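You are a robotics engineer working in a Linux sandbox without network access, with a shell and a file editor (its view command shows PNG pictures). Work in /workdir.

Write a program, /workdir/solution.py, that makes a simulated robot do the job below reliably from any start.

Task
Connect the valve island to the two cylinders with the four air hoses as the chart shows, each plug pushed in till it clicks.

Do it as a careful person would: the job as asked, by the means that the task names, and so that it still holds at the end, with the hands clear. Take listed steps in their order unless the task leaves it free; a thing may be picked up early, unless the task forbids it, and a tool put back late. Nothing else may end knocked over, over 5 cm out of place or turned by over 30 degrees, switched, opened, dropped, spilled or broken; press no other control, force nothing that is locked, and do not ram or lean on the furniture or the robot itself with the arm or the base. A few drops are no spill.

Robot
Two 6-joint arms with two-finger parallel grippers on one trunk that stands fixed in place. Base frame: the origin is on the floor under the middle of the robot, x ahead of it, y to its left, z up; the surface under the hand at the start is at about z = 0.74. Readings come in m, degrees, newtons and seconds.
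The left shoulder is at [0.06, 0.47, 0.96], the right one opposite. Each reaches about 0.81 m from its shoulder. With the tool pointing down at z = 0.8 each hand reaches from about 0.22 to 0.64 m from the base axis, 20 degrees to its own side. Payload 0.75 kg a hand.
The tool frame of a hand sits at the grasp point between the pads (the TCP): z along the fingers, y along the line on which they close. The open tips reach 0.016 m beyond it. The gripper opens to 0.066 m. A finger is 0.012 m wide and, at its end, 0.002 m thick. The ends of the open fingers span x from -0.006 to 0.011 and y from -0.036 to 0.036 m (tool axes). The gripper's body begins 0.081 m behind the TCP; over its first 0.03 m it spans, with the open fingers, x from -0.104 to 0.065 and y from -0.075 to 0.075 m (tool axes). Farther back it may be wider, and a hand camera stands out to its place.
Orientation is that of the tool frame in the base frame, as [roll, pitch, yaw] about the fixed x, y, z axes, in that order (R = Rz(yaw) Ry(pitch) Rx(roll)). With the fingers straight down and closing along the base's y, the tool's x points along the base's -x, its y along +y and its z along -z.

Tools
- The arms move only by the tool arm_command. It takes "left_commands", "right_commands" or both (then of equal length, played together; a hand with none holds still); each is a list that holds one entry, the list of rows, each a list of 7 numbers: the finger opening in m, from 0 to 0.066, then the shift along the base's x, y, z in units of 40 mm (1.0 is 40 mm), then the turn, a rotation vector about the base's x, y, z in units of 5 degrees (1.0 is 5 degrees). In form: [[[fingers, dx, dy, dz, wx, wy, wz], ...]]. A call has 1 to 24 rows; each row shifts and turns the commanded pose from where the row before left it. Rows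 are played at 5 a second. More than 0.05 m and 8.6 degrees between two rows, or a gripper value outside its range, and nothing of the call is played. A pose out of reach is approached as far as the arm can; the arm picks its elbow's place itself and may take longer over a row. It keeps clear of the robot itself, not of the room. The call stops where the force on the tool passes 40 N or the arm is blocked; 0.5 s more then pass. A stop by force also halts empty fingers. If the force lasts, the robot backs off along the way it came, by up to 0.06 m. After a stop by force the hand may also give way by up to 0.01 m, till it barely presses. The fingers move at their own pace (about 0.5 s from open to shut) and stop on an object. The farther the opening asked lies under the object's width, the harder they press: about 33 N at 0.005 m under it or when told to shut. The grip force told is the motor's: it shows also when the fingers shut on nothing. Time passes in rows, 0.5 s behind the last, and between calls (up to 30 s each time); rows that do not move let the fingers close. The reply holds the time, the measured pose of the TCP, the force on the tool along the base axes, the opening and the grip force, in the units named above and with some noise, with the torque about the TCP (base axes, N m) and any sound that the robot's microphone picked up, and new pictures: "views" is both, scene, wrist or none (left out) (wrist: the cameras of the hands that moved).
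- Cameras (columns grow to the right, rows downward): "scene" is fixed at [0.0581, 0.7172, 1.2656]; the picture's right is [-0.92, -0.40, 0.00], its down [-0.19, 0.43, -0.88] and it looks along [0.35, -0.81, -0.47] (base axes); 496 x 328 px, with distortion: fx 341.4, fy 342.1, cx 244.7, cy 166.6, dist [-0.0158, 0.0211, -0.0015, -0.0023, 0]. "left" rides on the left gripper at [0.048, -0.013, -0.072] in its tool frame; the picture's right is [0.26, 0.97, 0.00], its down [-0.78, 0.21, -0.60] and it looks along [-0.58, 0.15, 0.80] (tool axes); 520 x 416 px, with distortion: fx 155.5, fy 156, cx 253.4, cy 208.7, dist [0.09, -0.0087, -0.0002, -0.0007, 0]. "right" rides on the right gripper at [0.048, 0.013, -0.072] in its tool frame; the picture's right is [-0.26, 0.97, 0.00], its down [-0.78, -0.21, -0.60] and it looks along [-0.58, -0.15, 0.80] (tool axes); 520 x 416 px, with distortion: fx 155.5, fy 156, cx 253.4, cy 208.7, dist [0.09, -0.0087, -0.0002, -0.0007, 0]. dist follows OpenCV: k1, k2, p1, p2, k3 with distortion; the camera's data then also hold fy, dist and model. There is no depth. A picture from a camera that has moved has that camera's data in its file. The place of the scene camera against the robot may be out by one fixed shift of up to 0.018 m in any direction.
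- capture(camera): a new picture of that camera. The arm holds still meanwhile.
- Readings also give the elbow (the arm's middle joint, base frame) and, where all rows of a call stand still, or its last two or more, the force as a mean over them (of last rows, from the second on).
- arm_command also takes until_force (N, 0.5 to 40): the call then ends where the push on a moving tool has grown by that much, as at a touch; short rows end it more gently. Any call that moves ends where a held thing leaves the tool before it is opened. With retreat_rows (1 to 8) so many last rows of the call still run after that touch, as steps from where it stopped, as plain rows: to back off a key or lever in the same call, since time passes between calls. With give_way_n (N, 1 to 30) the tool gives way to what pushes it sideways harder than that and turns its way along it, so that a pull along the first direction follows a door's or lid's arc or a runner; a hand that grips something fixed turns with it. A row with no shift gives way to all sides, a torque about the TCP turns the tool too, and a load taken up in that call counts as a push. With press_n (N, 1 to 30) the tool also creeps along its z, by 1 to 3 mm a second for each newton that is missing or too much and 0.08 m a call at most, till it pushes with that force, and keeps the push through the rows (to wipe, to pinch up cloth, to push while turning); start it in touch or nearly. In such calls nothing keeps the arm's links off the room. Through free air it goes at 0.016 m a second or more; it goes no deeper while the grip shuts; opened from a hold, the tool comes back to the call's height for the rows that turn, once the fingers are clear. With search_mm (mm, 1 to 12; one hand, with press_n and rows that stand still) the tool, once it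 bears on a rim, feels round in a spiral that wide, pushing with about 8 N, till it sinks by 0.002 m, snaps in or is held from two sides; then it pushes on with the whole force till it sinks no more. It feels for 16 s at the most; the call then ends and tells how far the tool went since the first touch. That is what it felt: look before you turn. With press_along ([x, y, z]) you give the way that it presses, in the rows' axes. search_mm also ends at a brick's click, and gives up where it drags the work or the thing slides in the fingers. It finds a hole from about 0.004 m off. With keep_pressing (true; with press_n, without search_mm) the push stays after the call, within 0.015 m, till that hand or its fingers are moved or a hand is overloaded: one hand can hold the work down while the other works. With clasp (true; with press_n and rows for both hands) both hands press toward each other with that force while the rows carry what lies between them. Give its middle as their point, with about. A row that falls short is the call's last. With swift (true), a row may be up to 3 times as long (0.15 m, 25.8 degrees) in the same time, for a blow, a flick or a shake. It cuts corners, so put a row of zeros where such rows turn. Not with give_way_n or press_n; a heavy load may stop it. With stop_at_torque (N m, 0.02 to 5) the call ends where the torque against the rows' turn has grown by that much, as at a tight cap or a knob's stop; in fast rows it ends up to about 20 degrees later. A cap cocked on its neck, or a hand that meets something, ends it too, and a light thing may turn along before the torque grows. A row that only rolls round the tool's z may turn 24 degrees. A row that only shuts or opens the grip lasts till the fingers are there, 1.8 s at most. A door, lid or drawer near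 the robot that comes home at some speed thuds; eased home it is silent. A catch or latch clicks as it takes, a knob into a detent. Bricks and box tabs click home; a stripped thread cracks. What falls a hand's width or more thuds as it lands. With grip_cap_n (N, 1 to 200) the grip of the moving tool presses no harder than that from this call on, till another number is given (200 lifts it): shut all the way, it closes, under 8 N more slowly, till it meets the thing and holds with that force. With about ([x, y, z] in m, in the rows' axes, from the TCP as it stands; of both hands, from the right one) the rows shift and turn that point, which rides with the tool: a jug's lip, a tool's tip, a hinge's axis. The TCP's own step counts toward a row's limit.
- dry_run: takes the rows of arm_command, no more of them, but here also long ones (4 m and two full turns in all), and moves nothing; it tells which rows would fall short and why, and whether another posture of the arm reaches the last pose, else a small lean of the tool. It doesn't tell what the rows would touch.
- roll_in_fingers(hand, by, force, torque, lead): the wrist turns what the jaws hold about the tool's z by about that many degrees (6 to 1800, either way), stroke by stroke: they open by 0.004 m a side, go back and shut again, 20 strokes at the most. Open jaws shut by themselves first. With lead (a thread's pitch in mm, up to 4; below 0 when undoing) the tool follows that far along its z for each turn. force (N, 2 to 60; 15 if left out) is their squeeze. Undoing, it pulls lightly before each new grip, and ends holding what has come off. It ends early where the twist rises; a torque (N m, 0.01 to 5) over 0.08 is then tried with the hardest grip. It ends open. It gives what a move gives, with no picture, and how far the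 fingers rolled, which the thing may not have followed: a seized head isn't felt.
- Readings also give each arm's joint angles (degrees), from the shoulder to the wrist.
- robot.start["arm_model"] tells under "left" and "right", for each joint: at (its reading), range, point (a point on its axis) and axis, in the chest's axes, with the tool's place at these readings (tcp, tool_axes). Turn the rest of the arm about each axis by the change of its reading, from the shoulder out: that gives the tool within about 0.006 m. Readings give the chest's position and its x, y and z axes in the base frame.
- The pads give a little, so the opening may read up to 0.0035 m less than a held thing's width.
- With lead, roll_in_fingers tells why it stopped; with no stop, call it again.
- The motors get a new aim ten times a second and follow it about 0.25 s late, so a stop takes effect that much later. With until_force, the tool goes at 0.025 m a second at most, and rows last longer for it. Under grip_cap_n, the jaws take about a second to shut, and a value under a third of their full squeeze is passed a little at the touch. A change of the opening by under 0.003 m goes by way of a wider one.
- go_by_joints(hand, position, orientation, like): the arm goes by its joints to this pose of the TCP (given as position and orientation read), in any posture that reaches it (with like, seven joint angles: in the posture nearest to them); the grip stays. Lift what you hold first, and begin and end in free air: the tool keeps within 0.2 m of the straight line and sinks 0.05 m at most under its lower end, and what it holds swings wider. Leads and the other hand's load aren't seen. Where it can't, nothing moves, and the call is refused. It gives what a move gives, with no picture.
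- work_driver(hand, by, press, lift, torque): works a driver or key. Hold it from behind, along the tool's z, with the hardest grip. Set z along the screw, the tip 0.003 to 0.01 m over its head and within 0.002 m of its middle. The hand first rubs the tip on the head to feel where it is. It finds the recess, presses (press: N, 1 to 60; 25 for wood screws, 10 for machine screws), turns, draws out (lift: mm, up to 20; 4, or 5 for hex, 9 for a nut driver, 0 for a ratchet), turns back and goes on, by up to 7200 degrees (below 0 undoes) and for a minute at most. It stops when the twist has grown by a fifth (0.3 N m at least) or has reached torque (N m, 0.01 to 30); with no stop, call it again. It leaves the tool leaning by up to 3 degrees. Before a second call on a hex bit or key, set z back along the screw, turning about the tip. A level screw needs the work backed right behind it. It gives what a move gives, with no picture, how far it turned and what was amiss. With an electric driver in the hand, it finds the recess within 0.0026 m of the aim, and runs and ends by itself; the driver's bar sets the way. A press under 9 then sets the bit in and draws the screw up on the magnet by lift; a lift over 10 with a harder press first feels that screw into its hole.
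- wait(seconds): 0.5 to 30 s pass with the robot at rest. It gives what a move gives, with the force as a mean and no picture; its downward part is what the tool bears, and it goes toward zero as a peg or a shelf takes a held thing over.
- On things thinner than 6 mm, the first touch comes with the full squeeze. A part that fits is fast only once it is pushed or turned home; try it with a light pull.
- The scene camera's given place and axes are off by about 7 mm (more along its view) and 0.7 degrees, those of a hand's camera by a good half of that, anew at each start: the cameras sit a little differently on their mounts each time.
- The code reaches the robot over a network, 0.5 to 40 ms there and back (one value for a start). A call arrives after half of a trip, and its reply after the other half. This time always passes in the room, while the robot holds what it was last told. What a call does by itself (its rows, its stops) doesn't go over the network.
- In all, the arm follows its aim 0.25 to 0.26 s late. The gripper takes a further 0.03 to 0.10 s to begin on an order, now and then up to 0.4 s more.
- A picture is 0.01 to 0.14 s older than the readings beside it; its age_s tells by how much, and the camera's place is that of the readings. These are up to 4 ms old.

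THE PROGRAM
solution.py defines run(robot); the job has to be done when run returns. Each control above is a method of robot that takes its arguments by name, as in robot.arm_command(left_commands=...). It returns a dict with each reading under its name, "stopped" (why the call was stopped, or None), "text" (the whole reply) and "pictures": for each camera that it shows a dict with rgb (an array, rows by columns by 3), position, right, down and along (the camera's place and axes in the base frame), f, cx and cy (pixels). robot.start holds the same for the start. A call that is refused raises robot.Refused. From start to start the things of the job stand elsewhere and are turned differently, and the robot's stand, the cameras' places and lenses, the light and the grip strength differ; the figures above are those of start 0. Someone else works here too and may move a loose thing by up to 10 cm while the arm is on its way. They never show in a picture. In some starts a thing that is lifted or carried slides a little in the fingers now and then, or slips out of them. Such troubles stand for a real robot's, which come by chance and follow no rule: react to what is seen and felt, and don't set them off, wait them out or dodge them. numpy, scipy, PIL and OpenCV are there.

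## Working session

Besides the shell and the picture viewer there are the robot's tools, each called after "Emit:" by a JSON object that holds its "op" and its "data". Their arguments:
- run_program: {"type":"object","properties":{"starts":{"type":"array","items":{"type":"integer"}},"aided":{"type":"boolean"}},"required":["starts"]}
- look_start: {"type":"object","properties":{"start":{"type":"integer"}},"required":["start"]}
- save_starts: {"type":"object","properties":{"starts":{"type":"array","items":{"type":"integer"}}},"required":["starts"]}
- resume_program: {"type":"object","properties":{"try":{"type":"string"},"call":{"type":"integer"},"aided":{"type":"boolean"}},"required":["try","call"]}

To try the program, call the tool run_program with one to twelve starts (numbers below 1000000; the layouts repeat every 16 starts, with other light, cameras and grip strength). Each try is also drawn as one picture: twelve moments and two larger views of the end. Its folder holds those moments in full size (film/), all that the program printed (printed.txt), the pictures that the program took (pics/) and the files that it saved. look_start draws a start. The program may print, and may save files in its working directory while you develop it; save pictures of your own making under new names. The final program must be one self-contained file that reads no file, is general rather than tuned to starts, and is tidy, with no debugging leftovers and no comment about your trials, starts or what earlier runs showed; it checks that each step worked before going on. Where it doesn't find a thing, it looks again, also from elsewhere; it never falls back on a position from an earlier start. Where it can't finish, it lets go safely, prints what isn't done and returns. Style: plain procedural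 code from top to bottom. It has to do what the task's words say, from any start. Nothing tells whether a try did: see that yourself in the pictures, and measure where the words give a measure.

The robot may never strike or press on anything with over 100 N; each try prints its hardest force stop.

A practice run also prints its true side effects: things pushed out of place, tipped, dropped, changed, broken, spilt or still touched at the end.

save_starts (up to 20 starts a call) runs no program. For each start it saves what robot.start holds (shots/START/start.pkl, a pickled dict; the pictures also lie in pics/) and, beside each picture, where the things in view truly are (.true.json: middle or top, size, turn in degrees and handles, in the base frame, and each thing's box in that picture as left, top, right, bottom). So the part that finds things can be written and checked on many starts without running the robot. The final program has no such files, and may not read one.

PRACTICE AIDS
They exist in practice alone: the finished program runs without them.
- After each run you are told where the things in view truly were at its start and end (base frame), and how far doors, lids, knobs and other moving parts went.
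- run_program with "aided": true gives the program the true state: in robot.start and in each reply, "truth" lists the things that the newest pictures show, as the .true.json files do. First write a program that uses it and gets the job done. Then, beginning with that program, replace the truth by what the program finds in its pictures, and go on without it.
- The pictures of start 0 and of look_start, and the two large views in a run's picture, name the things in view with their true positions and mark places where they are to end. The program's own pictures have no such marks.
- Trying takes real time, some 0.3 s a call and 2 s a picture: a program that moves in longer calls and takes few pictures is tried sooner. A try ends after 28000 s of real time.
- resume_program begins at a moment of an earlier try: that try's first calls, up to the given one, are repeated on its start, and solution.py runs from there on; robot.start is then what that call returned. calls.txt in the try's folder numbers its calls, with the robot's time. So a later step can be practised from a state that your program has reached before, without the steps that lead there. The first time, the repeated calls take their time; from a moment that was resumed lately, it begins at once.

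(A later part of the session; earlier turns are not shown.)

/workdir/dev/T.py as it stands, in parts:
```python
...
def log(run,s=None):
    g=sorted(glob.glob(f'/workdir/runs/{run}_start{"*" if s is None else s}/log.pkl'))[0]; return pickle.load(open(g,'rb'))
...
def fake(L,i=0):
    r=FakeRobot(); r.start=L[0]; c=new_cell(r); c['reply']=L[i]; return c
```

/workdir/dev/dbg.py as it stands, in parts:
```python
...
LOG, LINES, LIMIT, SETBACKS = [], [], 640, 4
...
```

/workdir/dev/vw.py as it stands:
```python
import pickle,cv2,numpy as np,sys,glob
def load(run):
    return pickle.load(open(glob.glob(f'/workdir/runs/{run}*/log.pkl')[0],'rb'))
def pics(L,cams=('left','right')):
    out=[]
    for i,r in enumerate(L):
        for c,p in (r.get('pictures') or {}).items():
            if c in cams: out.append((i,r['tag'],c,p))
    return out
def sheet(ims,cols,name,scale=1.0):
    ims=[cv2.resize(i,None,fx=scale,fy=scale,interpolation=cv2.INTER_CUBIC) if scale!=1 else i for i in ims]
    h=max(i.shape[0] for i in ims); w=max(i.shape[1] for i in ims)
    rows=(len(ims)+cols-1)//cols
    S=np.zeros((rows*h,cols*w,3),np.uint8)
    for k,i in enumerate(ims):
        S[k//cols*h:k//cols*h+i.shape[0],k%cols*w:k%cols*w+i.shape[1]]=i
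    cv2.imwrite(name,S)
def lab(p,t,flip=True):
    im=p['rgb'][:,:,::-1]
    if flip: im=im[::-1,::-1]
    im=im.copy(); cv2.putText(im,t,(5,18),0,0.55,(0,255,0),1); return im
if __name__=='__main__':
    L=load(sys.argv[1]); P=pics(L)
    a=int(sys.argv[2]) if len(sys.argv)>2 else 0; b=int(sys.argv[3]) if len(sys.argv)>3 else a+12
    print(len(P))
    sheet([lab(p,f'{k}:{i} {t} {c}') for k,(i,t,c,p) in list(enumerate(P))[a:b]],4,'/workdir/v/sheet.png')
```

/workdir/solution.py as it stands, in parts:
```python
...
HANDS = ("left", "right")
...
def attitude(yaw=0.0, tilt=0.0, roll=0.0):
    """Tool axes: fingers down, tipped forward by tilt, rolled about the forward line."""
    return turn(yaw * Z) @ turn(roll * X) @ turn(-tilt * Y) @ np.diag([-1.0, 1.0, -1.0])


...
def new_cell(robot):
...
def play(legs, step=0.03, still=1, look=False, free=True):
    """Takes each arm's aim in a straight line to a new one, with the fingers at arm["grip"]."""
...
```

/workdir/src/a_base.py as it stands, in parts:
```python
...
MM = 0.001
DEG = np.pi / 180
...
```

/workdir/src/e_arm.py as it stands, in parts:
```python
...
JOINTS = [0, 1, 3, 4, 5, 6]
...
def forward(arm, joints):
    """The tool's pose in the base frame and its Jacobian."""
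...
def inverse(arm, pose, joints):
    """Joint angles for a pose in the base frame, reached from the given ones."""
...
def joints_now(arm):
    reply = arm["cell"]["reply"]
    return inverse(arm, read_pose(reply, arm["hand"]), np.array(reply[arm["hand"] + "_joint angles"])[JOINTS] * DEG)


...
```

View /workdir/v/a.png

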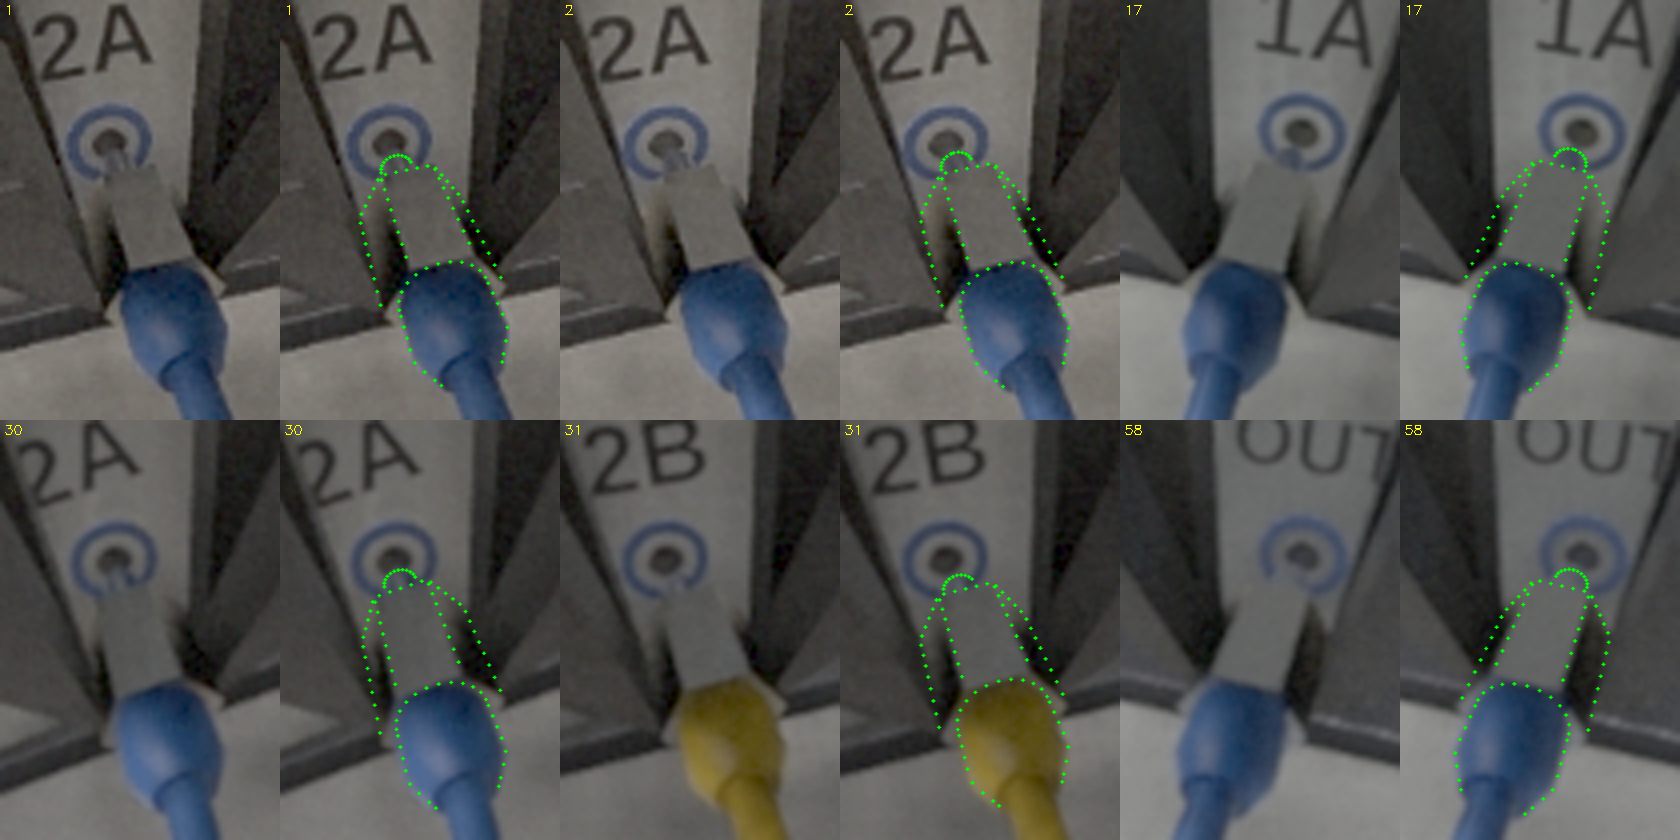

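```bash
cd /workdir; cat > dev/k3.py <<'E'
exec(open('/workdir/dev/T.py').read())
np.set_printoptions(precision=2,suppress=True,linewidth=200,floatmode='fixed',sign=' ')
run,s,h,lo,hi=sys.argv[1:6]; L=log(run,s); q0=None
for i in range(int(lo),int(hi)+1):
    r=L[i]
    if r.get('shot'): continue
    c=fake(L,i); a=c[h]; q=joints_now(a); qa=inverse(a,r['aims'][h],q)
    if q0 is None: print('q',q/DEG); print(forward(a,q)[1][:3]*DEG/MM); q0=q
    print(i,'p',(np.array(r[h+'_position'])*1000).round(1).tolist(),'went',(q-q0)/DEG,'lag',(qa-q)/DEG); q0=q
E
python dev/k3.py 020 8 right 213 224; python dev/k3.py 020 0 right 76 87;python dev/k3.py 020 13 left 32 44
```

```text
q [ 59.40  45.47  64.45 -23.67  63.51  68.51]
[[-7.86 -1.05 -2.54 -2.68 -1.20 -0.00]
 [ 6.11 -1.78 -4.30  1.09 -3.26 -0.00]
 [ 0.00 -9.87 -5.41 -1.18 -0.27 -0.00]]
213 p [409.8, -19.7, 841.5] went [ 0.00  0.00  0.00  0.00  0.00  0.00] lag [-0.29 -1.45 -0.37  0.52 -0.99 -0.18]
214 p [428.7, -22.1, 794.9] went [-2.06  5.33 -0.86 -0.23 -5.59 -0.14] lag [-0.34  0.72 -2.07  0.75 -0.07 -0.49]
216 p [438.5, -21.5, 794.4] went [-0.87  1.68 -3.34  0.78  1.67 -1.71] lag [-0.41  0.85 -2.41  0.83  0.30 -0.79]
218 p [443.7, -19.5, 795.2] went [-0.34  0.82 -1.76  0.21  0.53 -1.19] lag [-0.47  0.81 -2.34  0.80  0.40 -0.56]
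219 p [443.5, -20.9, 793.9] went [-0.02  0.11  0.04 -0.11  0.22 -0.01] lag [-0.52  0.70 -1.65  0.57  0.25 -0.24]
220 p [443.5, -22.0, 793.7] went [-0.08  0.02 -0.05  0.14  0.28  0.11] lag [-0.48 -1.03 -1.60  0.73 -0.34 -0.12]
221 p [444.4, -21.1, 794.2] went [-0.05  0.03 -0.16  0.06 -0.18 -0.02] lag [-0.43 -1.06 -1.43  0.32 -0.54  0.02]
222 p [445.3, -20.9, 794.6] went [ 0.04 -0.12  0.29 -0.50 -0.45  0.56] lag [-0.31 -0.97 -1.26  0.69 -0.28 -0.39]
223 p [447.1, -18.5, 794.7] went [-0.18  0.67 -1.46  0.72  0.59 -1.18] lag [-1.14  0.76 -2.09  0.50  0.01 -0.42]
224 p [446.9, -17.5, 795.6] went [ 0.10  0.29 -0.77  0.08  0.72 -0.30] lag [-2.76 -1.43 -1.30 -0.79 -0.96  0.06]
q [ 57.05  41.59  71.43 -18.48  57.98  67.53]
[[-7.61 -1.16 -2.91 -2.55 -1.36 -0.00]
 [ 6.05 -1.78 -4.49  1.22 -3.18 -0.00]
 [ 0.00 -9.68 -5.42 -0.86 -0.46 -0.00]]
76 p [406.6, -33.8, 838.2] went [ 0.00  0.00  0.00  0.00  0.00  0.00] lag [ 0.25 -1.10 -0.81 -0.14  0.49  0.24]
77 p [423.4, -34.9, 796.5] went [-1.65  5.34 -1.49 -0.45 -4.36 -0.48] lag [ 0.11  0.90 -2.13  0.31  0.98 -0.29]
79 p [433.9, -33.4, 796.3] went [-0.95  1.47 -2.93  0.90  1.11 -1.90] lag [-0.01  0.98 -2.36  0.45  1.41 -0.31]
81 p [439.0, -34.3, 797.8] went [-0.57  0.44 -1.26  0.57  0.80 -0.88] lag [ 0.04  1.15 -2.49  0.45  1.35 -0.37]
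82 p [440.2, -32.7, 797.7] went [-0.02  0.37 -0.71  0.13  0.23 -0.18] lag [ 0.07  0.88 -1.91  0.32  0.85 -0.25]
83 p [439.5, -33.5, 795.9] went [-0.02 -0.02  0.39  0.04 -0.31 -0.23] lag [ 0.27 -0.90 -1.23 -0.08  0.89  0.14]
84 p [439.6, -34.7, 795.4] went [ 0.00 -0.13  0.40 -0.35 -0.24  0.65] lag [ 0.34 -0.79 -1.51  0.13  1.13 -0.16]
85 p [438.6, -34.0, 796.7] went [ 0.14 -0.00 -0.30  0.06  0.52 -0.07] lag [ 0.26 -0.81 -2.01  0.48  1.01 -0.40]
86 p [441.9, -32.4, 797.5] went [-0.34  0.39 -0.98  0.64  0.14 -1.02] lag [-0.44  1.14 -2.40 -0.07  1.19 -0.33]
87 p [442.2, -32.2, 797.2] went [-0.01  0.17 -0.26 -0.00  0.16 -0.41] lag [-1.93  0.78 -2.17 -1.23  0.77  0.23]
q [51.79 46.09 64.72 -5.09 43.13 61.39]
[[ -8.45  -1.30  -3.08  -1.91  -1.76   0.00]
 [ -6.92   1.65   3.92  -1.41   2.60   0.00]
 [ -0.00 -10.92  -6.43  -0.20  -1.52  -0.00]]
32 p [456.9, -14.3, 839.6] went [ 0.00  0.00  0.00  0.00  0.00  0.00] lag [-0.03 -1.23 -0.96  0.39  0.60 -0.45]
33 p [471.2, -16.9, 795.5] went [-1.66  6.96 -4.91  3.70 -1.19 -3.45] lag [-0.41  0.74 -2.09  1.02  1.15 -1.31]
35 p [484.1, -13.1, 793.8] went [-1.42  1.83 -3.49  1.51  2.23 -2.77] lag [-0.05  0.94 -2.61  0.18  1.56 -0.31]
36 p [484.0, -16.0, 794.4] went [ 0.37  0.44 -0.99 -0.88  0.51  0.91] lag [ 0.08  0.69 -2.15 -0.08  1.29 -0.11]
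38 p [485.1, -16.6, 794.3] went [-0.07  0.38 -0.77  0.15  0.50  0.08] lag [-0.27  0.83 -2.41  0.15  1.48 -0.44]
39 p [486.7, -15.2, 794.1] went [-0.08 -0.01  0.08 -0.49 -0.11  0.04] lag [-0.37  0.87 -2.63  0.31  1.67 -0.69]
40 p [487.1, -14.7, 794.0] went [-0.21  0.05 -0.11  0.71  0.15 -0.34] lag [-0.26  0.83 -2.72  0.17  1.70 -0.60]
41 p [488.4, -14.0, 794.4] went [-0.01  0.07 -0.23 -0.55  0.20  0.06] lag [-0.04  0.75 -2.58  0.21  1.53 -0.51]
42 p [487.0, -15.0, 794.3] went [ 0.16 -0.05  0.13 -0.02 -0.11  0.37] lag [-0.11 -0.87 -2.01  0.71  1.32 -0.88]
43 p [490.7, -17.6, 796.7] went [-0.32  0.67 -1.73  1.05  0.69 -1.55] lag [-0.82  1.06 -2.94 -0.00  1.75 -0.24]
44 p [491.0, -18.1, 796.3] went [-0.01  0.39 -0.75  0.02  0.58 -0.07] lag [-2.55  0.55 -2.40 -0.96  0.92 -0.09]
```

```bash
cd /workdir; cat > dev/t26.py <<'E'
import pickle,numpy as np
np.set_printoptions(precision=2,suppress=True,linewidth=200,floatmode='fixed',sign=' ')
D=pickle.load(open('/workdir/dev/lags.pkl','rb'))
import re
allrev=[[] for _ in range(6)]; allsame=[[] for _ in range(6)]
for (s,h),R in D.items():
    tr=open(f'/workdir/runs/020_start{s}/trace.txt').read()
    bad=set(int(m) for m in re.findall(r'\[(\d+)\]\s+(?:touch|push|down|stopped)',tr))
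    bad|={b+k for b in bad for k in (1,2,3)}
    i=R[:,0].astype(int); q=R[:,1:7]; lag=R[:,7:13]-q; went=np.diff(q,axis=0,prepend=q[:1]); p=R[:,13:16]
    ok=np.array([k not in bad for k in i])
    near=np.r_[False,np.linalg.norm(np.diff(p,axis=0),axis=1)<0.016]&ok&np.roll(ok,1)
    rev=[];same=[];n=[]
    for j in range(6):
        w=went[:,j]; w0=np.roll(w,1); dl=(lag[:,j]-np.roll(lag[:,j],1))*np.sign(w)
        m=near&(np.abs(w)>0.15)&(np.abs(w0)>0.15)
        a=dl[m&(w*w0<0)]/2; b=dl[m&(w*w0>0)]
        rev.append((np.median(a),a.std())); same.append((b.mean(),b.std())); n.append(len(a))
        allrev[j]+=list(a); allsame[j]+=list(zip(b,np.abs(w)[m&(w*w0>0)],np.abs(w0)[m&(w*w0>0)]))
    print(s,h[0],'band',np.array(rev)[:,0],'sd',np.array(rev)[:,1],'same',np.array(same)[:,0],'sd',np.array(same)[:,1],n)
for j in range(6):
    a=np.array(allsame[j]); print(j,np.median(allrev[j]),np.std(allrev[j]),a[:,0].std(),np.corrcoef(a[:,0],np.log(a[:,1]/a[:,2]))[0,1],np.polyfit(np.log(a[:,1]/a[:,2]),a[:,0],1))
E
python dev/t26.py 2>&1 | grep -v Warn
```

```text
  return _methods._mean(a, axis=axis, dtype=dtype,
  ret = ret.dtype.type(ret / rcount)
  ret = _var(a, axis=axis, dtype=dtype, out=out, ddof=ddof,
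  arrmean = um.true_divide(arrmean, div, out=arrmean,
  ret = ret.dtype.type(ret / rcount)
  rev.append((np.median(a),a.std())); same.append((b.mean(),b.std())); n.append(len(a))
0 l band [ 0.14  0.57  0.28  0.05  0.14 -0.05] sd [ 0.04  0.03  0.19  0.15  0.07  0.20] same [-0.04 -0.01 -0.12  0.09 -0.02  0.13] sd [ 0.11  0.16  0.14  0.40  0.28  0.37] [2, 3, 5, 10, 4, 8]
0 r band [ 0.04   nan  0.28  0.08  0.04 -0.13] sd [ 0.01   nan  0.10  0.01  0.11  0.03] same [-0.04 -0.09 -0.10 -0.04 -0.18 -0.18] sd [ 0.13  0.29  0.31  0.15  0.36  0.20] [2, 0, 5, 2, 7, 2]
1 l band [ 0.05  0.65  0.25  0.07  0.01 -0.01] sd [ 0.02  0.09  0.10  0.15  0.17  0.17] same [-0.02 -0.07 -0.11 -0.46 -0.19 -0.53] sd [ 0.13  0.15  0.26  0.49  0.20  0.45] [3, 17, 8, 15, 10, 13]
1 r band [ 0.10  0.70  0.28 -0.01  0.05  0.00] sd [ 0.11  0.12  0.08  0.14  0.09  0.18] same [-0.06 -0.04 -0.08 -0.31 -0.06 -0.35] sd [ 0.12  0.14  0.20  0.39  0.38  0.42] [4, 36, 24, 39, 28, 39]
2 l band [ 0.04  0.71  0.36  0.04 -0.05 -0.05] sd [ 0.00  0.08  0.16  0.10  0.23  0.18] same [-0.07  0.06 -0.14 -0.13 -0.00 -0.10] sd [ 0.18  0.31  0.32  0.35  0.47  0.34] [1, 5, 10, 13, 8, 11]
2 r band [ 0.12  0.54  0.22  0.09  0.12  0.06] sd [ 0.00  0.27  0.09  0.12  0.11  0.15] same [ 0.00 -0.01 -0.07 -0.09 -0.02 -0.13] sd [ 0.13  0.17  0.43  0.30  0.40  0.39] [1, 6, 16, 9, 7, 8]
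5 l band [ 0.06  0.71  0.27  0.04  0.04  0.02] sd [ 0.07  0.22  0.12  0.11  0.17  0.14] same [-0.06  0.02 -0.10 -0.12 -0.05 -0.09] sd [ 0.12  0.28  0.32  0.27  0.31  0.38] [3, 5, 29, 25, 23, 42]
5 r band [ 0.04  0.68  0.32  0.12  0.19  0.10] sd [ 0.00  0.09  0.03  0.06  0.05  0.09] same [-0.06  0.00 -0.02 -0.23  0.06 -0.16] sd [ 0.00  0.14  0.19  0.24  0.33  0.31] [1, 2, 3, 4, 2, 6]
8 l band [ 0.10  0.81  0.32 -0.00  0.11 -0.01] sd [ 0.04  0.01  0.10  0.12  0.14  0.14] same [-0.00 -0.05 -0.13 -0.10 -0.10 -0.10] sd [ 0.14  0.13  0.19  0.38  0.33  0.35] [2, 2, 7, 14, 11, 16]
8 r band [-0.05  0.89  0.26  0.04  0.14  0.04] sd [ 0.00  0.00  0.09  0.11  0.08  0.12] same [ 0.03  0.07 -0.13 -0.07 -0.03 -0.02] sd [ 0.06  0.32  0.37  0.15  0.49  0.45] [1, 1, 3, 6, 5, 4]
13 l band [ 0.07  0.87  0.32  0.06  0.10  0.06] sd [ 0.00  0.00  0.06  0.08  0.07  0.09] same [-0.13  0.03  0.04 -0.31  0.07 -0.20] sd [ 0.11  0.19  0.34  0.30  0.31  0.33] [2, 1, 7, 8, 8, 10]
13 r band [  nan  0.43  0.18 -0.20 -0.11 -0.09] sd [  nan  0.00  0.00  0.15  0.00  0.08] same [  nan  0.05   nan  0.00 -0.21 -0.00] sd [  nan  0.15   nan  0.00  0.00  0.00] [0, 1, 1, 3, 1, 4]
0 0.05697887024922643 0.06823268295388951 0.13311738481753455 -0.11191787786532556 [-0.01 -0.06]
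1 0.6825086722743556 0.16927038423834398 0.22307639157484432 0.19448561659005897 [ 0.03  0.03]
2 0.2753346380971706 0.11641574706042478 0.29264548744877716 0.17138234269917899 [ 0.03 -0.06]
3 0.03586103702371357 0.134038395895435 0.37549799686884433 -0.13991370513931725 [-0.05 -0.19]
4 0.05934123209837949 0.14394432381669683 0.3675480187438638 0.0016240279142347668 [ 0.00 -0.04]
5 0.006740294669175029 0.15886930953086748 0.4076636764973134 0.0251468689848171 [ 0.01 -0.17]
```

```bash
cd /workdir; cat > dev/t27.py <<'E'
exec(open('/workdir/dev/T.py').read())
np.set_printoptions(precision=2,suppress=True,linewidth=200,floatmode='fixed',sign=' ')
L=log('020',1)
for i in list(range(19,34)):
    r=L[i]
    if r.get('shot'): continue
    print(i,r['time_s'],r['right_position'],r['right_orientation'],r['right_joint angles'],'|',r['left_position'])
print(L[33]['text'])
E
python dev/t27.py; ls runs/0[01]*/ -d | head -40; ls dev
```

```text
19 31.4 [0.2719, -0.4183, 0.7593] [-175.3, 18.7, 88.0] [26.5, 17.8, 0.0, 140.8, -23.6, 37.1, 140.1] | [0.3141, 0.1566, 0.9415]
20 32.9 [0.2734, -0.4086, 0.7895] [-175.7, 18.6, 87.6] [28.3, 11.7, 0.0, 139.8, -19.8, 43.8, 137.5] | [0.3142, 0.1565, 0.9415]
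21 34.4 [0.2997, -0.4178, 0.8773] [-175.5, 18.6, 87.9] [24.1, -1.0, 0.0, 131.6, -16.3, 63.0, 126.1] | [0.3142, 0.1564, 0.9416]
22 38.4 [0.3005, -0.4175, 0.8781] [-175.7, 18.5, 87.8] [24.1, -1.1, 0.0, 131.4, -16.3, 63.0, 126.1] | [0.2573, 0.1584, 0.8546]
23 40.1 [0.3008, -0.4174, 0.8784] [-175.7, 18.5, 87.8] [24.0, -1.1, 0.0, 131.4, -16.3, 63.0, 126.1] | [0.2578, 0.1523, 0.7907]
25 41.1 [0.301, -0.4173, 0.8785] [-175.7, 18.5, 87.8] [24.0, -1.1, 0.0, 131.4, -16.3, 63.0, 126.1] | [0.2565, 0.1542, 0.7776]
26 42.9 [0.3011, -0.4173, 0.8787] [-175.8, 18.5, 87.7] [24.0, -1.1, 0.0, 131.3, -16.3, 63.0, 126.0] | [0.2559, 0.1552, 0.7568]
27 43.8 [0.3012, -0.4173, 0.8788] [-175.8, 18.5, 87.7] [24.0, -1.2, 0.0, 131.3, -16.3, 63.1, 126.0] | [0.2558, 0.1552, 0.7569]
28 45.5 [0.3014, -0.4172, 0.879] [-175.9, 18.4, 87.7] [24.0, -1.2, 0.0, 131.3, -16.3, 63.1, 126.0] | [0.2559, 0.1551, 0.7569]
29 47.0 [0.3015, -0.4172, 0.8791] [-175.9, 18.4, 87.7] [24.0, -1.2, 0.0, 131.2, -16.3, 63.1, 126.0] | [0.2562, 0.1538, 0.7917]
30 48.1 [0.3017, -0.4172, 0.8792] [-175.9, 18.4, 87.7] [24.0, -1.2, 0.0, 131.2, -16.3, 63.1, 126.0] | [0.2567, 0.1535, 0.8241]
31 51.7 [0.302, -0.4172, 0.8795] [-175.9, 18.4, 87.7] [23.9, -1.2, 0.0, 131.2, -16.3, 63.1, 126.0] | [0.3736, 0.0142, 0.8301]
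32 53.6 [0.3021, -0.4172, 0.8796] [-176.0, 18.4, 87.7] [23.9, -1.3, 0.0, 131.2, -16.3, 63.1, 126.0] | [0.4054, 0.0122, 0.8517]
33 55.3 [0.3022, -0.4172, 0.8797] [-176.0, 18.3, 87.6] [23.9, -1.3, 0.0, 131.2, -16.3, 63.1, 126.0] | [0.4179, 0.0145, 0.8015]
time_s: 55.3
left_position: [0.4179, 0.0145, 0.8015]
left_orientation: [177.0, 25.0, 173.5]
left_contact_force: [-5.6, 8.8, 1.6]
left_moment: [0.17, 0.1, 0.13]
left_grip_width: 0.0163
left_gripper_force: 29.5
left_joint angles: [59.1, 48.2, 0.0, 68.2, -27.2, 53.5, 67.7]
left_elbow: [0.1949, 0.2441, 1.116]
right_position: [0.3022, -0.4172, 0.8797]
right_orientation: [-176.0, 18.3, 87.6]
right_contact_force: [1.0, 0.4, -1.7]
right_moment: [-0.03, -0.05, -0.04]
right_grip_width: 0.0255
right_gripper_force: 0.0
right_joint angles: [23.9, -1.3, 0.0, 131.2, -16.3, 63.1, 126.0]
right_elbow: [0.1079, -0.4491, 1.2609]
left joints allow a turn about the tool's z of: [240.0, -100.0]
chest position: [0.0001, -0.0, 0.9602]
chest axes: [[1.0, 0.0, 0.0], [0.0, 1.0, 0.0], [0.0, 0.0, 1.0]]
runs/002_start9/
runs/003_start0/
runs/004_start0/
runs/005_start0/
runs/006_start0/
runs/007_start0/
runs/007_start5/
runs/008_start0/
runs/009_start0/
runs/010_start0/
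runs/011_start0/
runs/012_start0/
runs/013_start0/
runs/014_start0/
runs/014_start1/
runs/014_start2/
runs/014_start3/
runs/014_start4/
runs/014_start5/
runs/014_start6/
runs/014_start7/
runs/015_start10/
runs/015_start11/
runs/015_start12/
runs/015_start13/
runs/015_start14/
runs/015_start15/
runs/015_start8/
runs/015_start9/
runs/016_start0/
runs/017_start0/
runs/017_start2/
runs/017_start8/
runs/018_start0/
runs/018_start1/
runs/018_start2/
runs/018_start8/
runs/019_start0/
T.py
ba0.pkl
ba0.py
ba1.py
build.sh
carve.py
carve2.py
dbg.py
e1.py
e2.py
e3.py
e4.py
e5.py
e6.py
e7.py
e8.py
e9.py
fine.py
fing.py
geo.py
grid.py
held.pkl
hyst.py
hyst2.py
hyst3.py
k1.py
k2.py
k3.py
kin.py
lags.pkl
lib0.py
model0.py
rig.pkl
sm.py
src_018
ss.py
stiff.py
stiff2.py
stiff3.py
t1.py
t10.py
t11.py
t12.py
t13.py
t14.py
t2.py
t20.py
t21.py
t22.py
t23.py
t24.py
t25.py
t26.py
t27.py
t3.py
t4.py
t5.py
t6.py
t7.py
t8.py
t9.py
tr.py
vw.py
```

```bash
cd /workdir; cat > dev/e10.py <<'E'


def run(robot):
    cell = new_cell(robot)
    arms = [cell[h] for h in HANDS]
    goal = [(a, (np.array([0.39, a["side"] * 0.13, 0.87]), attitude(0, 15 * DEG))) for a in arms]
    play(goal)
    for d, n in (((2, 0, -1), 3), ((1, 0, 0), 24), ((0, 0, 0), 3), ((3, 0, 0), 8), ((-3, 0, 0), 10)):
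        for _ in range(n):
            play([(a, (a["aim"][0] + np.array(d) * MM, a["aim"][1])) for a in arms])
    pickle.dump([dict(robot.start, tag="start", marks=[])] + LOG, open("log.pkl", "wb"))
E
cat src/[a-z]_*.py dev/dbg.py dev/e10.py > solution.py
```

```text
(no output)
```

Emit:
{"op": "run_program", "data": {"starts": [1], "aided": true}}

```text
start 1: the program ran to its end; ended at 46 s after 49 calls; force stops 0; side effects: none; picture: runs/021_start1/film.png
truly, at the start (base frame, m): blue hose middle [0.411, -0.099, 0.744]; hose plug middle [0.41, 0.19, 0.748], turned -5.0 degrees; hose plug middle [0.432, -0.388, 0.748], turned -175.0 degrees; yellow hose middle [0.374, 0.083, 0.744]; hose plug middle [0.394, 0.372, 0.748], turned -5.0 degrees; hose plug middle [0.357, -0.206, 0.748], turned 176.0 degrees; blue hose middle [0.311, 0.024, 0.744]; hose plug middle [0.302, 0.313, 0.748], turned 2.0 degrees; hose plug middle [0.32, -0.266, 0.748], turned -178.0 degrees; yellow hose middle [0.258, 0.041, 0.744]; hose plug middle [0.238, 0.33, 0.748], turned 4.0 degrees; hose plug middle [0.277, -0.249, 0.748], turned -176.0 degrees; air line chart middle [0.732, -0.072, 0.898], turned -91.0 degrees
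truly, at the end (base frame, m): blue hose middle [0.411, -0.099, 0.744]; hose plug middle [0.41, 0.19, 0.748], turned -5.0 degrees; hose plug middle [0.432, -0.388, 0.748], turned -175.0 degrees; yellow hose middle [0.374, 0.083, 0.744]; hose plug middle [0.394, 0.372, 0.748], turned -5.0 degrees; hose plug middle [0.357, -0.206, 0.748], turned 176.0 degrees; blue hose middle [0.311, 0.024, 0.744]; hose plug middle [0.302, 0.313, 0.748], turned 2.0 degrees; hose plug middle [0.32, -0.266, 0.748], turned -178.0 degrees; yellow hose middle [0.258, 0.041, 0.744]; hose plug middle [0.238, 0.33, 0.748], turned 4.0 degrees; hose plug middle [0.277, -0.249, 0.748], turned -176.0 degrees; air line chart middle [0.732, -0.072, 0.898], turned -91.0 degrees
```

```bash
cd /workdir; python dev/k3.py 021 1 right 1 49 | cut -c1-150
```

```text
q [ 50.85  23.34  95.28 -14.46  52.00  58.52]
[[-5.95 -0.93 -3.71 -2.27 -1.73  0.00]
 [ 5.73 -1.14 -4.55  1.42 -2.98 -0.00]
 [ 0.00 -8.24 -5.21 -0.60 -0.51 -0.00]]
1 p [388.5, -128.9, 875.7] went [ 0.00  0.00  0.00  0.00  0.00  0.00] lag [-0.16  0.90 -0.33 -0.19  0.12  0.28]
2 p [389.9, -129.9, 873.3] went [-0.21  0.33 -0.05 -0.01 -0.14  0.05] lag [-0.14  0.88 -0.57 -0.15  0.20  0.02]
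3 p [390.6, -131.3, 870.5] went [-0.20  0.29  0.08  0.05 -0.13 -0.14] lag [-0.15  0.88 -0.94 -0.16  0.28 -0.05]
4 p [391.2, -131.8, 868.5] went [-0.09  0.29 -0.06 -0.04 -0.03 -0.11] lag [-0.26  0.90 -1.17 -0.09  0.26 -0.15]
5 p [393.0, -132.5, 868.2] went [-0.24  0.13 -0.15  0.05 -0.03 -0.26] lag [-0.12  0.88 -1.20 -0.11  0.34 -0.01]
6 p [393.3, -132.2, 867.9] went [-0.01  0.09 -0.08  0.02 -0.03 -0.12] lag [-0.21  0.90 -1.30 -0.10  0.42 -0.03]
7 p [395.1, -133.0, 867.7] went [-0.22  0.15 -0.21 -0.02  0.10 -0.21] lag [-0.09  0.85 -1.27 -0.05  0.37  0.06]
8 p [396.1, -132.3, 867.8] went [-0.04  0.11 -0.19 -0.02 -0.07 -0.04] lag [-0.15  0.85 -1.26  0.00  0.49 -0.03]
9 p [396.8, -131.8, 868.4] went [-0.03  0.08 -0.27  0.04  0.18 -0.09] lag [-0.22  0.87 -1.17 -0.01  0.37 -0.07]
10 p [398.2, -132.5, 868.0] went [-0.20  0.10 -0.08  0.03 -0.06 -0.21] lag [-0.12  0.88 -1.27 -0.01  0.48  0.01]
11 p [399.3, -131.9, 867.6] went [-0.09  0.19 -0.23  0.09 -0.06 -0.15] lag [-0.13  0.80 -1.23 -0.07  0.60  0.03]
12 p [400.4, -132.3, 867.6] went [-0.14  0.07 -0.11  0.03  0.01 -0.17] lag [-0.08  0.84 -1.30 -0.07  0.64  0.07]
13 p [401.5, -131.8, 868.3] went [-0.07  0.12 -0.35  0.06  0.21 -0.14] lag [-0.12  0.83 -1.13 -0.10  0.48  0.08]
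14 p [402.5, -132.1, 867.9] went [-0.09  0.15 -0.17 -0.05  0.08 -0.06] lag [-0.12  0.79 -1.15 -0.02  0.45  0.02]
15 p [402.6, -132.0, 868.0] went [-0.03 -0.03  0.03  0.08 -0.09 -0.08] lag [-0.18  0.93 -1.37 -0.06  0.59 -0.03]
16 p [403.8, -132.3, 868.1] went [-0.11  0.13 -0.24 -0.03  0.17 -0.11] lag [-0.17  0.91 -1.32  0.00  0.48 -0.05]
17 p [404.3, -131.8, 867.9] went [-0.04  0.09 -0.11  0.08 -0.07 -0.09] lag [-0.23  0.93 -1.39 -0.05  0.61 -0.09]
18 p [406.4, -132.0, 867.6] went [-0.22  0.23 -0.33  0.06  0.05 -0.27] lag [-0.10  0.81 -1.25 -0.07  0.62  0.05]
19 p [406.6, -131.9, 867.6] went [ 0.02  0.01  0.01 -0.11 -0.07  0.09] lag [-0.22  0.92 -1.45  0.07  0.74 -0.16]
20 p [407.8, -132.1, 867.7] went [-0.16  0.13 -0.26  0.16  0.15 -0.28] lag [-0.15  0.90 -1.39 -0.06  0.65 -0.01]
21 p [408.5, -132.1, 868.7] went [-0.03 -0.04 -0.13 -0.07  0.10 -0.03] lag [-0.21  1.05 -1.45  0.04  0.60 -0.11]
22 p [409.9, -132.1, 868.3] went [-0.14  0.18 -0.22  0.05 -0.01 -0.27] lag [-0.16  0.99 -1.42  0.02  0.68  0.04]
23 p [411.0, -132.0, 868.0] went [-0.10  0.16 -0.21  0.03  0.03 -0.12] lag [-0.16  0.94 -1.41  0.02  0.71  0.03]
24 p [411.9, -132.1, 867.7] went [-0.13  0.14 -0.20  0.14  0.08 -0.22] lag [-0.13  0.91 -1.40 -0.08  0.68  0.12]
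25 p [413.0, -132.2, 868.2] went [-0.10  0.08 -0.24  0.03  0.16 -0.05] lag [-0.12  0.94 -1.35 -0.08  0.58  0.05]
26 p [414.3, -132.6, 867.4] went [-0.13  0.21 -0.19 -0.05  0.03 -0.09] lag [-0.08  0.84 -1.36  0.00  0.61  0.01]
27 p [415.4, -131.8, 868.1] went [-0.07  0.12 -0.35  0.13  0.13 -0.18] lag [-0.11  0.84 -1.21 -0.09  0.54  0.07]
28 p [416.4, -132.5, 867.6] went [-0.12  0.11 -0.09 -0.05  0.03 -0.08] lag [-0.08  0.84 -1.32 -0.01  0.57  0.03]
29 p [416.5, -132.3, 867.7] went [ 0.01  0.03 -0.07  0.01  0.04 -0.00] lag [-0.09  0.81 -1.25 -0.01  0.53  0.04]
30 p [416.7, -132.2, 867.7] went [-0.01  0.04 -0.06  0.01  0.02 -0.02] lag [-0.08  0.78 -1.19 -0.02  0.50  0.05]
31 p [416.8, -132.1, 867.8] went [-0.03 -0.03  0.03  0.08 -0.09 -0.08] lag [-0.05  0.81 -1.21 -0.10  0.59  0.13]
32 p [419.3, -132.4, 867.4] went [-0.23  0.25 -0.32 -0.05 -0.03 -0.21] lag [-0.10  0.90 -1.48  0.04  0.81 -0.03]
33 p [422.7, -132.3, 867.2] went [-0.31  0.42 -0.68  0.11  0.19 -0.41] lag [-0.06  0.83 -1.41  0.03  0.81  0.00]
34 p [425.6, -132.2, 867.4] went [-0.27  0.39 -0.74  0.16  0.40 -0.51] lag [-0.07  0.79 -1.27 -0.03  0.60  0.15]
35 p [428.6, -132.3, 867.2] went [-0.28  0.36 -0.57  0.09  0.15 -0.37] lag [-0.06  0.78 -1.32 -0.03  0.65  0.15]
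36 p [431.5, -131.8, 867.4] went [-0.21  0.40 -0.73  0.08  0.30 -0.22] lag [-0.11  0.74 -1.21 -0.01  0.55  0.00]
37 p [433.5, -132.1, 866.7] went [-0.20  0.26 -0.30  0.05 -0.00 -0.23] lag [-0.18  0.84 -1.53  0.04  0.76 -0.12]
38 p [437.5, -131.8, 867.3] went [-0.36  0.42 -0.86  0.22  0.28 -0.56] lag [-0.08  0.79 -1.31 -0.09  0.69  0.07]
39 p [439.9, -131.6, 866.9] went [-0.17  0.38 -0.58  0.01  0.22 -0.30] lag [-0.17  0.77 -1.37 -0.00  0.69  0.02]
40 p [440.0, -131.7, 866.8] went [-0.04  0.05 -0.09  0.09  0.11 -0.00] lag [ 0.13  0.35 -0.64 -0.19  0.36  0.38]
41 p [437.4, -131.7, 864.9] went [ 0.21 -0.03  0.42 -0.00 -0.12  0.37] lag [ 0.19  0.02 -0.42 -0.28  0.27  0.37]
42 p [433.9, -132.7, 861.8] went [ 0.22 -0.05  0.69 -0.07 -0.16  0.38] lag [ 0.23 -0.30 -0.48 -0.30  0.22  0.35]
43 p [430.9, -132.8, 859.2] went [ 0.28 -0.03  0.59 -0.17 -0.29  0.38] lag [ 0.22 -0.62 -0.45 -0.22  0.31  0.34]
44 p [427.8, -132.4, 859.0] went [ 0.27 -0.27  0.51  0.03 -0.13  0.19] lag [ 0.21 -0.70 -0.34 -0.35  0.25  0.51]
45 p [424.6, -133.0, 858.9] went [ 0.27 -0.39  0.71 -0.17 -0.17  0.42] lag [ 0.22 -0.66 -0.45 -0.27  0.23  0.46]
46 p [421.4, -132.7, 858.8] went [ 0.32 -0.32  0.58 -0.10 -0.19  0.41] lag [ 0.17 -0.69 -0.43 -0.27  0.23  0.41]
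47 p [418.9, -132.4, 858.3] went [ 0.29 -0.22  0.51 -0.22 -0.26  0.57] lag [ 0.16 -0.81 -0.35 -0.14  0.31  0.21]
48 p [416.1, -132.4, 859.1] went [ 0.23 -0.43  0.58  0.01 -0.18  0.25] lag [ 0.21 -0.72 -0.34 -0.25  0.30  0.34]
49 p [412.2, -132.7, 859.4] went [ 0.34 -0.50  0.80 -0.11 -0.22  0.45] lag [ 0.15 -0.55 -0.56 -0.23  0.35  0.26]
```

```bash
cd /workdir; python - <<'E'
exec(open('/workdir/dev/T.py').read())
np.set_printoptions(precision=2,suppress=True,linewidth=200,floatmode='fixed',sign=' ')
L=log('020',8)
for i in range(213,224):
    r=L[i]
    if r.get('shot'): continue
    c=fake(L,i); a=c['right']; q=joints_now(a); qa=inverse(a,r['aims']['right'],q)
    print(i,r['time_s'],np.array(r['right_joint angles'])[JOINTS],'ik',q/DEG,'aim',qa/DEG,r['right_contact_force'],r['right_moment'])
E
grep -n "right" runs/020_start8/calls.txt | sed -n 1,3p; sed -n 232,246p runs/020_start8/calls.txt | cut -c1-260
```

```text
213 348.1 [ 59.40  45.50  64.40 -23.70  63.50  68.50] ik [ 59.40  45.47  64.45 -23.67  63.51  68.51] aim [ 59.10  44.02  64.08 -23.15  62.53  68.33] [7.4, 12.6, -3.0] [-0.15, 0.15, -0.12]
214 349.8 [ 57.30  50.90  63.50 -23.90  58.00  68.40] ik [ 57.33  50.80  63.59 -23.90  57.92  68.37] aim [ 56.99  51.52  61.52 -23.15  57.86  67.88] [-6.3, -9.5, 1.2] [-0.01, -0.08, 0.01]
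216 350.8 [ 56.40  52.40  60.40 -23.10  59.50  66.70] ik [ 56.46  52.49  60.25 -23.12  59.59  66.66] aim [ 56.05  53.34  57.84 -22.29  59.90  65.86] [-6.1, -10.1, 0.7] [0.14, -0.14, 0.07]
218 351.8 [ 56.10  53.30  58.50 -23.00  60.10  65.50] ik [ 56.13  53.30  58.49 -22.91  60.12  65.46] aim [ 55.65  54.11  56.15 -22.11  60.52  64.90] [-8.0, -11.3, 2.1] [0.16, -0.16, 0.08]
219 352.8 [ 56.10  53.40  58.50 -23.00  60.30  65.40] ik [ 56.11  53.41  58.53 -23.02  60.35  65.45] aim [ 55.59  54.11  56.88 -22.44  60.59  65.21] [-0.3, 1.1, 2.1] [-0.02, 0.06, -0.07]
220 353.7 [ 56.00  53.40  58.50 -22.90  60.60  65.60] ik [ 56.03  53.43  58.48 -22.87  60.62  65.56] aim [ 55.55  52.40  56.88 -22.14  60.29  65.44] [0.4, -0.2, -4.3] [0.25, -0.07, 0.09]
221 354.6 [ 56.00  53.40  58.40 -22.90  60.40  65.60] ik [ 55.98  53.46  58.33 -22.81  60.44  65.54] aim [ 55.55  52.40  56.90 -22.49  59.90  65.57] [-0.6, 1.1, -2.9] [-0.15, 0.01, -0.04]
222 355.6 [ 56.00  53.40  58.60 -23.30  60.00  66.00] ik [ 56.02  53.34  58.61 -23.31  59.99  66.10] aim [ 55.71  52.37  57.35 -22.62  59.71  65.71] [8.6, 11.6, -2.5] [-0.19, 0.16, -0.09]
223 357.5 [ 55.90  54.00  57.20 -22.70  60.60  65.00] ik [ 55.84  54.01  57.15 -22.59  60.59  64.92] aim [ 54.70  54.77  55.06 -22.09  60.59  64.51] [-10.2, -12.0, 1.4] [0.15, -0.14, 0.07]
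232 313.9 s arm_command
233 316.2 s arm_command
234 318.0 s arm_command
235 319.6 s arm_command
236 320.8 s arm_command
237 321.7 s arm_command
238 323.4 s arm_command
239 325.2 s arm_command
240 326.7 s arm_command
241 326.8 s dry_run
242 330.7 s arm_command
243 330.9 s dry_run
244 332.4 s arm_command
245 333.4 s arm_command
246 333.4 s capture
```

```bash
cd /workdir; cat > dev/e10.py <<'E'


def run(robot):
    cell = new_cell(robot)
    arms = [cell[h] for h in HANDS]
    goal = [(a, (np.array([0.41, a["side"] * 0.06, 0.87]), attitude(0, 15 * DEG))) for a in arms]
    play(goal)
    qs = [inverse(a, a["aim"], joints_now(a)) for a in arms]
    plan = [((0, 0.5, 0, 0, 0, 0), 0.03, 1)] * 2
    for step, still in ((0.03, 1), (0.003, 1), (0.03, 5)):
        plan += [((0, -1.3, 0, 0, 0, 0), step, still), ((0, 1.3, 0, 0, 0, 0), step, still)] * 2
    plan += [((0, 0, 0, 0, 0.15, 0), 0.03, 1)] * 10 + [((0, 0, 0, 0, -0.15, 0), 0.03, 1)] * 8 + [((0, 0, 0, 0.2, 0, 0), 0.03, 1)] * 8
    for d, step, still in plan:
        qs = [q + np.array(d) * DEG for q in qs]
        play([(a, forward(a, q)[0]) for a, q in zip(arms, qs)], step, still)
    pickle.dump([dict(robot.start, tag="start", marks=[])] + LOG, open("log.pkl", "wb"))
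E
cat src/[a-z]_*.py dev/dbg.py dev/e10.py > solution.py
```

```text
(no output)
```

Emit:
{"op": "run_program", "data": {"starts": [1], "aided": true}}

```text
start 1: the program ran to its end; ended at 46 s after 41 calls; force stops 0; side effects: none; picture: runs/022_start1/film.png
truly, at the start (base frame, m): blue hose middle [0.411, -0.099, 0.744]; hose plug middle [0.41, 0.19, 0.748], turned -5.0 degrees; hose plug middle [0.432, -0.388, 0.748], turned -175.0 degrees; yellow hose middle [0.374, 0.083, 0.744]; hose plug middle [0.394, 0.372, 0.748], turned -5.0 degrees; hose plug middle [0.357, -0.206, 0.748], turned 176.0 degrees; blue hose middle [0.311, 0.024, 0.744]; hose plug middle [0.302, 0.313, 0.748], turned 2.0 degrees; hose plug middle [0.32, -0.266, 0.748], turned -178.0 degrees; yellow hose middle [0.258, 0.041, 0.744]; hose plug middle [0.238, 0.33, 0.748], turned 4.0 degrees; hose plug middle [0.277, -0.249, 0.748], turned -176.0 degrees; air line chart middle [0.732, -0.072, 0.898], turned -91.0 degrees
truly, at the end (base frame, m): blue hose middle [0.411, -0.099, 0.744]; hose plug middle [0.41, 0.19, 0.748], turned -5.0 degrees; hose plug middle [0.432, -0.388, 0.748], turned -175.0 degrees; yellow hose middle [0.374, 0.083, 0.744]; hose plug middle [0.394, 0.372, 0.748], turned -5.0 degrees; hose plug middle [0.357, -0.206, 0.748], turned 176.0 degrees; blue hose middle [0.311, 0.024, 0.744]; hose plug middle [0.302, 0.313, 0.748], turned 2.0 degrees; hose plug middle [0.32, -0.266, 0.748], turned -178.0 degrees; yellow hose middle [0.258, 0.041, 0.744]; hose plug middle [0.238, 0.33, 0.748], turned 4.0 degrees; hose plug middle [0.277, -0.249, 0.748], turned -176.0 degrees; air line chart middle [0.732, -0.072, 0.898],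 turned -91.0 degrees
```

```bash
cd /workdir; python dev/k3.py 022 1 right 1 41 | cut -c1-150
```

```text
q [ 52.13  35.90  75.73 -14.04  61.56  59.82]
[[-6.83 -1.03 -3.26 -2.51 -1.80 -0.00]
 [ 6.25 -1.32 -4.19  1.61 -2.97 -0.00]
 [ 0.00 -9.23 -5.32 -0.69 -0.37  0.00]]
1 p [418.3, -78.8, 864.3] went [ 0.00  0.00  0.00  0.00  0.00  0.00] lag [ 1.83  0.39 -1.77  0.30 -0.03 -0.21]
2 p [419.6, -79.0, 861.1] went [-0.16  0.52 -0.31  0.11 -0.00  0.03] lag [ 1.99  0.37 -1.46  0.20 -0.03 -0.24]
3 p [420.0, -78.6, 858.0] went [-0.01  0.34  0.03 -0.03 -0.38 -0.02] lag [ 2.00  0.54 -1.49  0.23  0.35 -0.22]
4 p [420.2, -78.7, 858.0] went [-0.03 -0.01  0.01  0.01 -0.03 -0.13] lag [ 2.03 -0.76 -1.50  0.22  0.38 -0.09]
5 p [420.0, -78.7, 858.0] went [ 0.02 -0.01  0.02 -0.02  0.02  0.13] lag [ 2.01  0.55 -1.52  0.23  0.36 -0.22]
6 p [419.4, -79.1, 858.8] went [ 0.07  0.02 -0.21 -0.07  0.53  0.15] lag [ 1.94 -0.76 -1.31  0.30 -0.17 -0.37]
7 p [420.5, -78.3, 858.6] went [-0.04  0.05 -0.02 -0.05 -0.38 -0.30] lag [ 1.98  0.48 -1.29  0.35  0.21 -0.07]
8 p [419.5, -78.7, 858.9] went [ 0.05 -0.01 -0.07  0.08  0.39  0.09] lag [ 1.93 -0.80 -1.22  0.27 -0.18 -0.16]
9 p [419.8, -77.7, 858.5] went [ 0.01  0.03  0.03  0.04 -0.35 -0.28] lag [ 1.92  0.47 -1.26  0.23  0.18  0.12]
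10 p [419.9, -77.7, 858.7] went [-0.01 -0.00 -0.04  0.02  0.04  0.36] lag [ 1.93 -0.83 -1.22  0.21  0.14 -0.24]
11 p [419.7, -77.6, 858.3] went [ 0.06  0.01  0.09 -0.13 -0.11  0.24] lag [ 1.87  0.46 -1.31  0.34  0.24 -0.48]
12 p [419.8, -77.6, 858.5] went [-0.02 -0.03  0.02  0.03 -0.04 -0.23] lag [ 1.89 -0.81 -1.33  0.32  0.28 -0.25]
13 p [419.5, -77.5, 858.3] went [ 0.02  0.07 -0.10  0.07  0.15  0.27] lag [ 1.87  0.42 -1.22  0.25  0.13 -0.52]
14 p [419.5, -77.5, 858.7] went [-0.01 -0.07  0.05  0.04 -0.05 -0.33] lag [ 1.88 -0.80 -1.27  0.21  0.18 -0.19]
15 p [419.7, -77.2, 858.5] went [-0.01  0.06 -0.07  0.04 -0.04  0.17] lag [ 1.89  0.44 -1.21  0.17  0.21 -0.35]
16 p [419.6, -77.2, 858.4] went [ 0.01 -0.00  0.03 -0.00 -0.02  0.02] lag [ 1.89  0.44 -1.24  0.18  0.38 -0.37]
17 p [418.9, -77.5, 858.1] went [ 0.03 -0.02  0.08  0.03  0.09  0.03] lag [ 1.85  0.46 -1.31  0.15  0.45 -0.40]
18 p [418.8, -77.6, 857.9] went [ 0.02  0.03 -0.01 -0.05  0.05 -0.05] lag [ 1.83  0.43 -1.30  0.20  0.55 -0.35]
19 p [418.7, -77.6, 857.8] went [-0.02  0.03 -0.05  0.10  0.06 -0.08] lag [ 1.85  0.40 -1.26  0.09  0.63 -0.27]
20 p [417.9, -77.6, 857.7] went [ 0.09 -0.05  0.11 -0.06  0.03  0.03] lag [ 1.76  0.45 -1.36  0.16  0.76 -0.31]
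21 p [416.0, -79.3, 857.5] went [ 0.09  0.05 -0.10 -0.01  0.87  0.07] lag [ 1.67  0.40 -1.26  0.17  0.03 -0.37]
22 p [415.9, -79.4, 857.4] went [ 0.02  0.02 -0.02 -0.05  0.06 -0.05] lag [ 1.65  0.38 -1.25  0.21  0.12 -0.32]
23 p [415.9, -79.4, 857.3] went [-0.00 -0.01  0.03  0.01 -0.05 -0.10] lag [ 1.66  0.39 -1.28  0.21  0.32 -0.22]
24 p [415.3, -78.6, 857.1] went [ 0.10  0.02 -0.00  0.02 -0.07 -0.20] lag [ 1.56  0.36 -1.28  0.19  0.53 -0.02]
25 p [415.0, -78.7, 857.1] went [-0.01 -0.00 -0.01  0.09  0.08  0.04] lag [ 1.57  0.37 -1.27  0.10  0.60 -0.06]
26 p [414.5, -78.7, 856.9] went [ 0.07  0.03 -0.00 -0.08  0.10  0.21] lag [ 1.50  0.34 -1.26  0.18  0.35 -0.27]
27 p [414.5, -78.8, 856.9] went [-0.01 -0.02  0.03 -0.00 -0.01 -0.00] lag [ 1.50  0.35 -1.29  0.18  0.21 -0.26]
28 p [415.7, -78.4, 856.7] went [-0.03  0.01  0.07 -0.19 -0.41  0.08] lag [ 1.54  0.34 -1.36  0.36  0.47 -0.35]
29 p [415.7, -78.4, 856.6] went [-0.00  0.01  0.01 -0.00 -0.01  0.00] lag [ 1.54  0.34 -1.36  0.37  0.33 -0.35]
30 p [415.8, -78.4, 856.6] went [-0.00  0.03 -0.05 -0.01  0.04  0.09] lag [ 1.54  0.31 -1.32  0.37  0.14 -0.44]
31 p [415.9, -78.4, 856.6] went [-0.01  0.01 -0.02  0.00  0.01 -0.01] lag [ 1.55  0.30 -1.29  0.37 -0.02 -0.43]
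32 p [417.5, -78.1, 856.8] went [-0.14 -0.02  0.03  0.01 -0.41  0.16] lag [ 1.69  0.32 -1.32  0.36  0.24 -0.59]
33 p [417.6, -78.2, 856.7] went [-0.02  0.00  0.01 -0.00 -0.02 -0.01] lag [ 1.70  0.32 -1.33  0.36  0.11 -0.58]
34 p [417.4, -78.3, 856.7] went [-0.02 -0.02  0.02  0.11  0.02 -0.18] lag [ 1.73  0.34 -1.36  0.45  0.09 -0.40]
35 p [417.3, -78.3, 856.7] went [-0.02  0.03 -0.08  0.10  0.11  0.02] lag [ 1.75  0.31 -1.28  0.55 -0.02 -0.42]
36 p [417.6, -77.2, 856.5] went [-0.08  0.03 -0.04  0.35 -0.30  0.14] lag [ 1.82  0.28 -1.24  0.40  0.28 -0.56]
37 p [417.6, -77.1, 856.4] went [ 0.01  0.02 -0.02 -0.00 -0.00  0.01] lag [ 1.82  0.25 -1.21  0.60  0.28 -0.57]
38 p [417.6, -77.2, 856.3] went [-0.01 -0.01  0.03 -0.00 -0.03  0.00] lag [ 1.82  0.26 -1.25  0.81  0.31 -0.57]
39 p [415.9, -77.1, 855.7] went [-0.06 -0.02  0.05  0.67  0.14 -0.09] lag [ 1.88  0.28 -1.30  0.33  0.17 -0.48]
40 p [415.9, -77.1, 855.7] went [ 0.00 -0.00  0.00 -0.00 -0.00  0.00] lag [ 1.88  0.28 -1.30  0.53  0.17 -0.48]
41 p [416.1, -77.1, 855.8] went [-0.02  0.02 -0.05  0.01  0.03 -0.03] lag [ 1.90  0.26 -1.25  0.73  0.14 -0.45]
```

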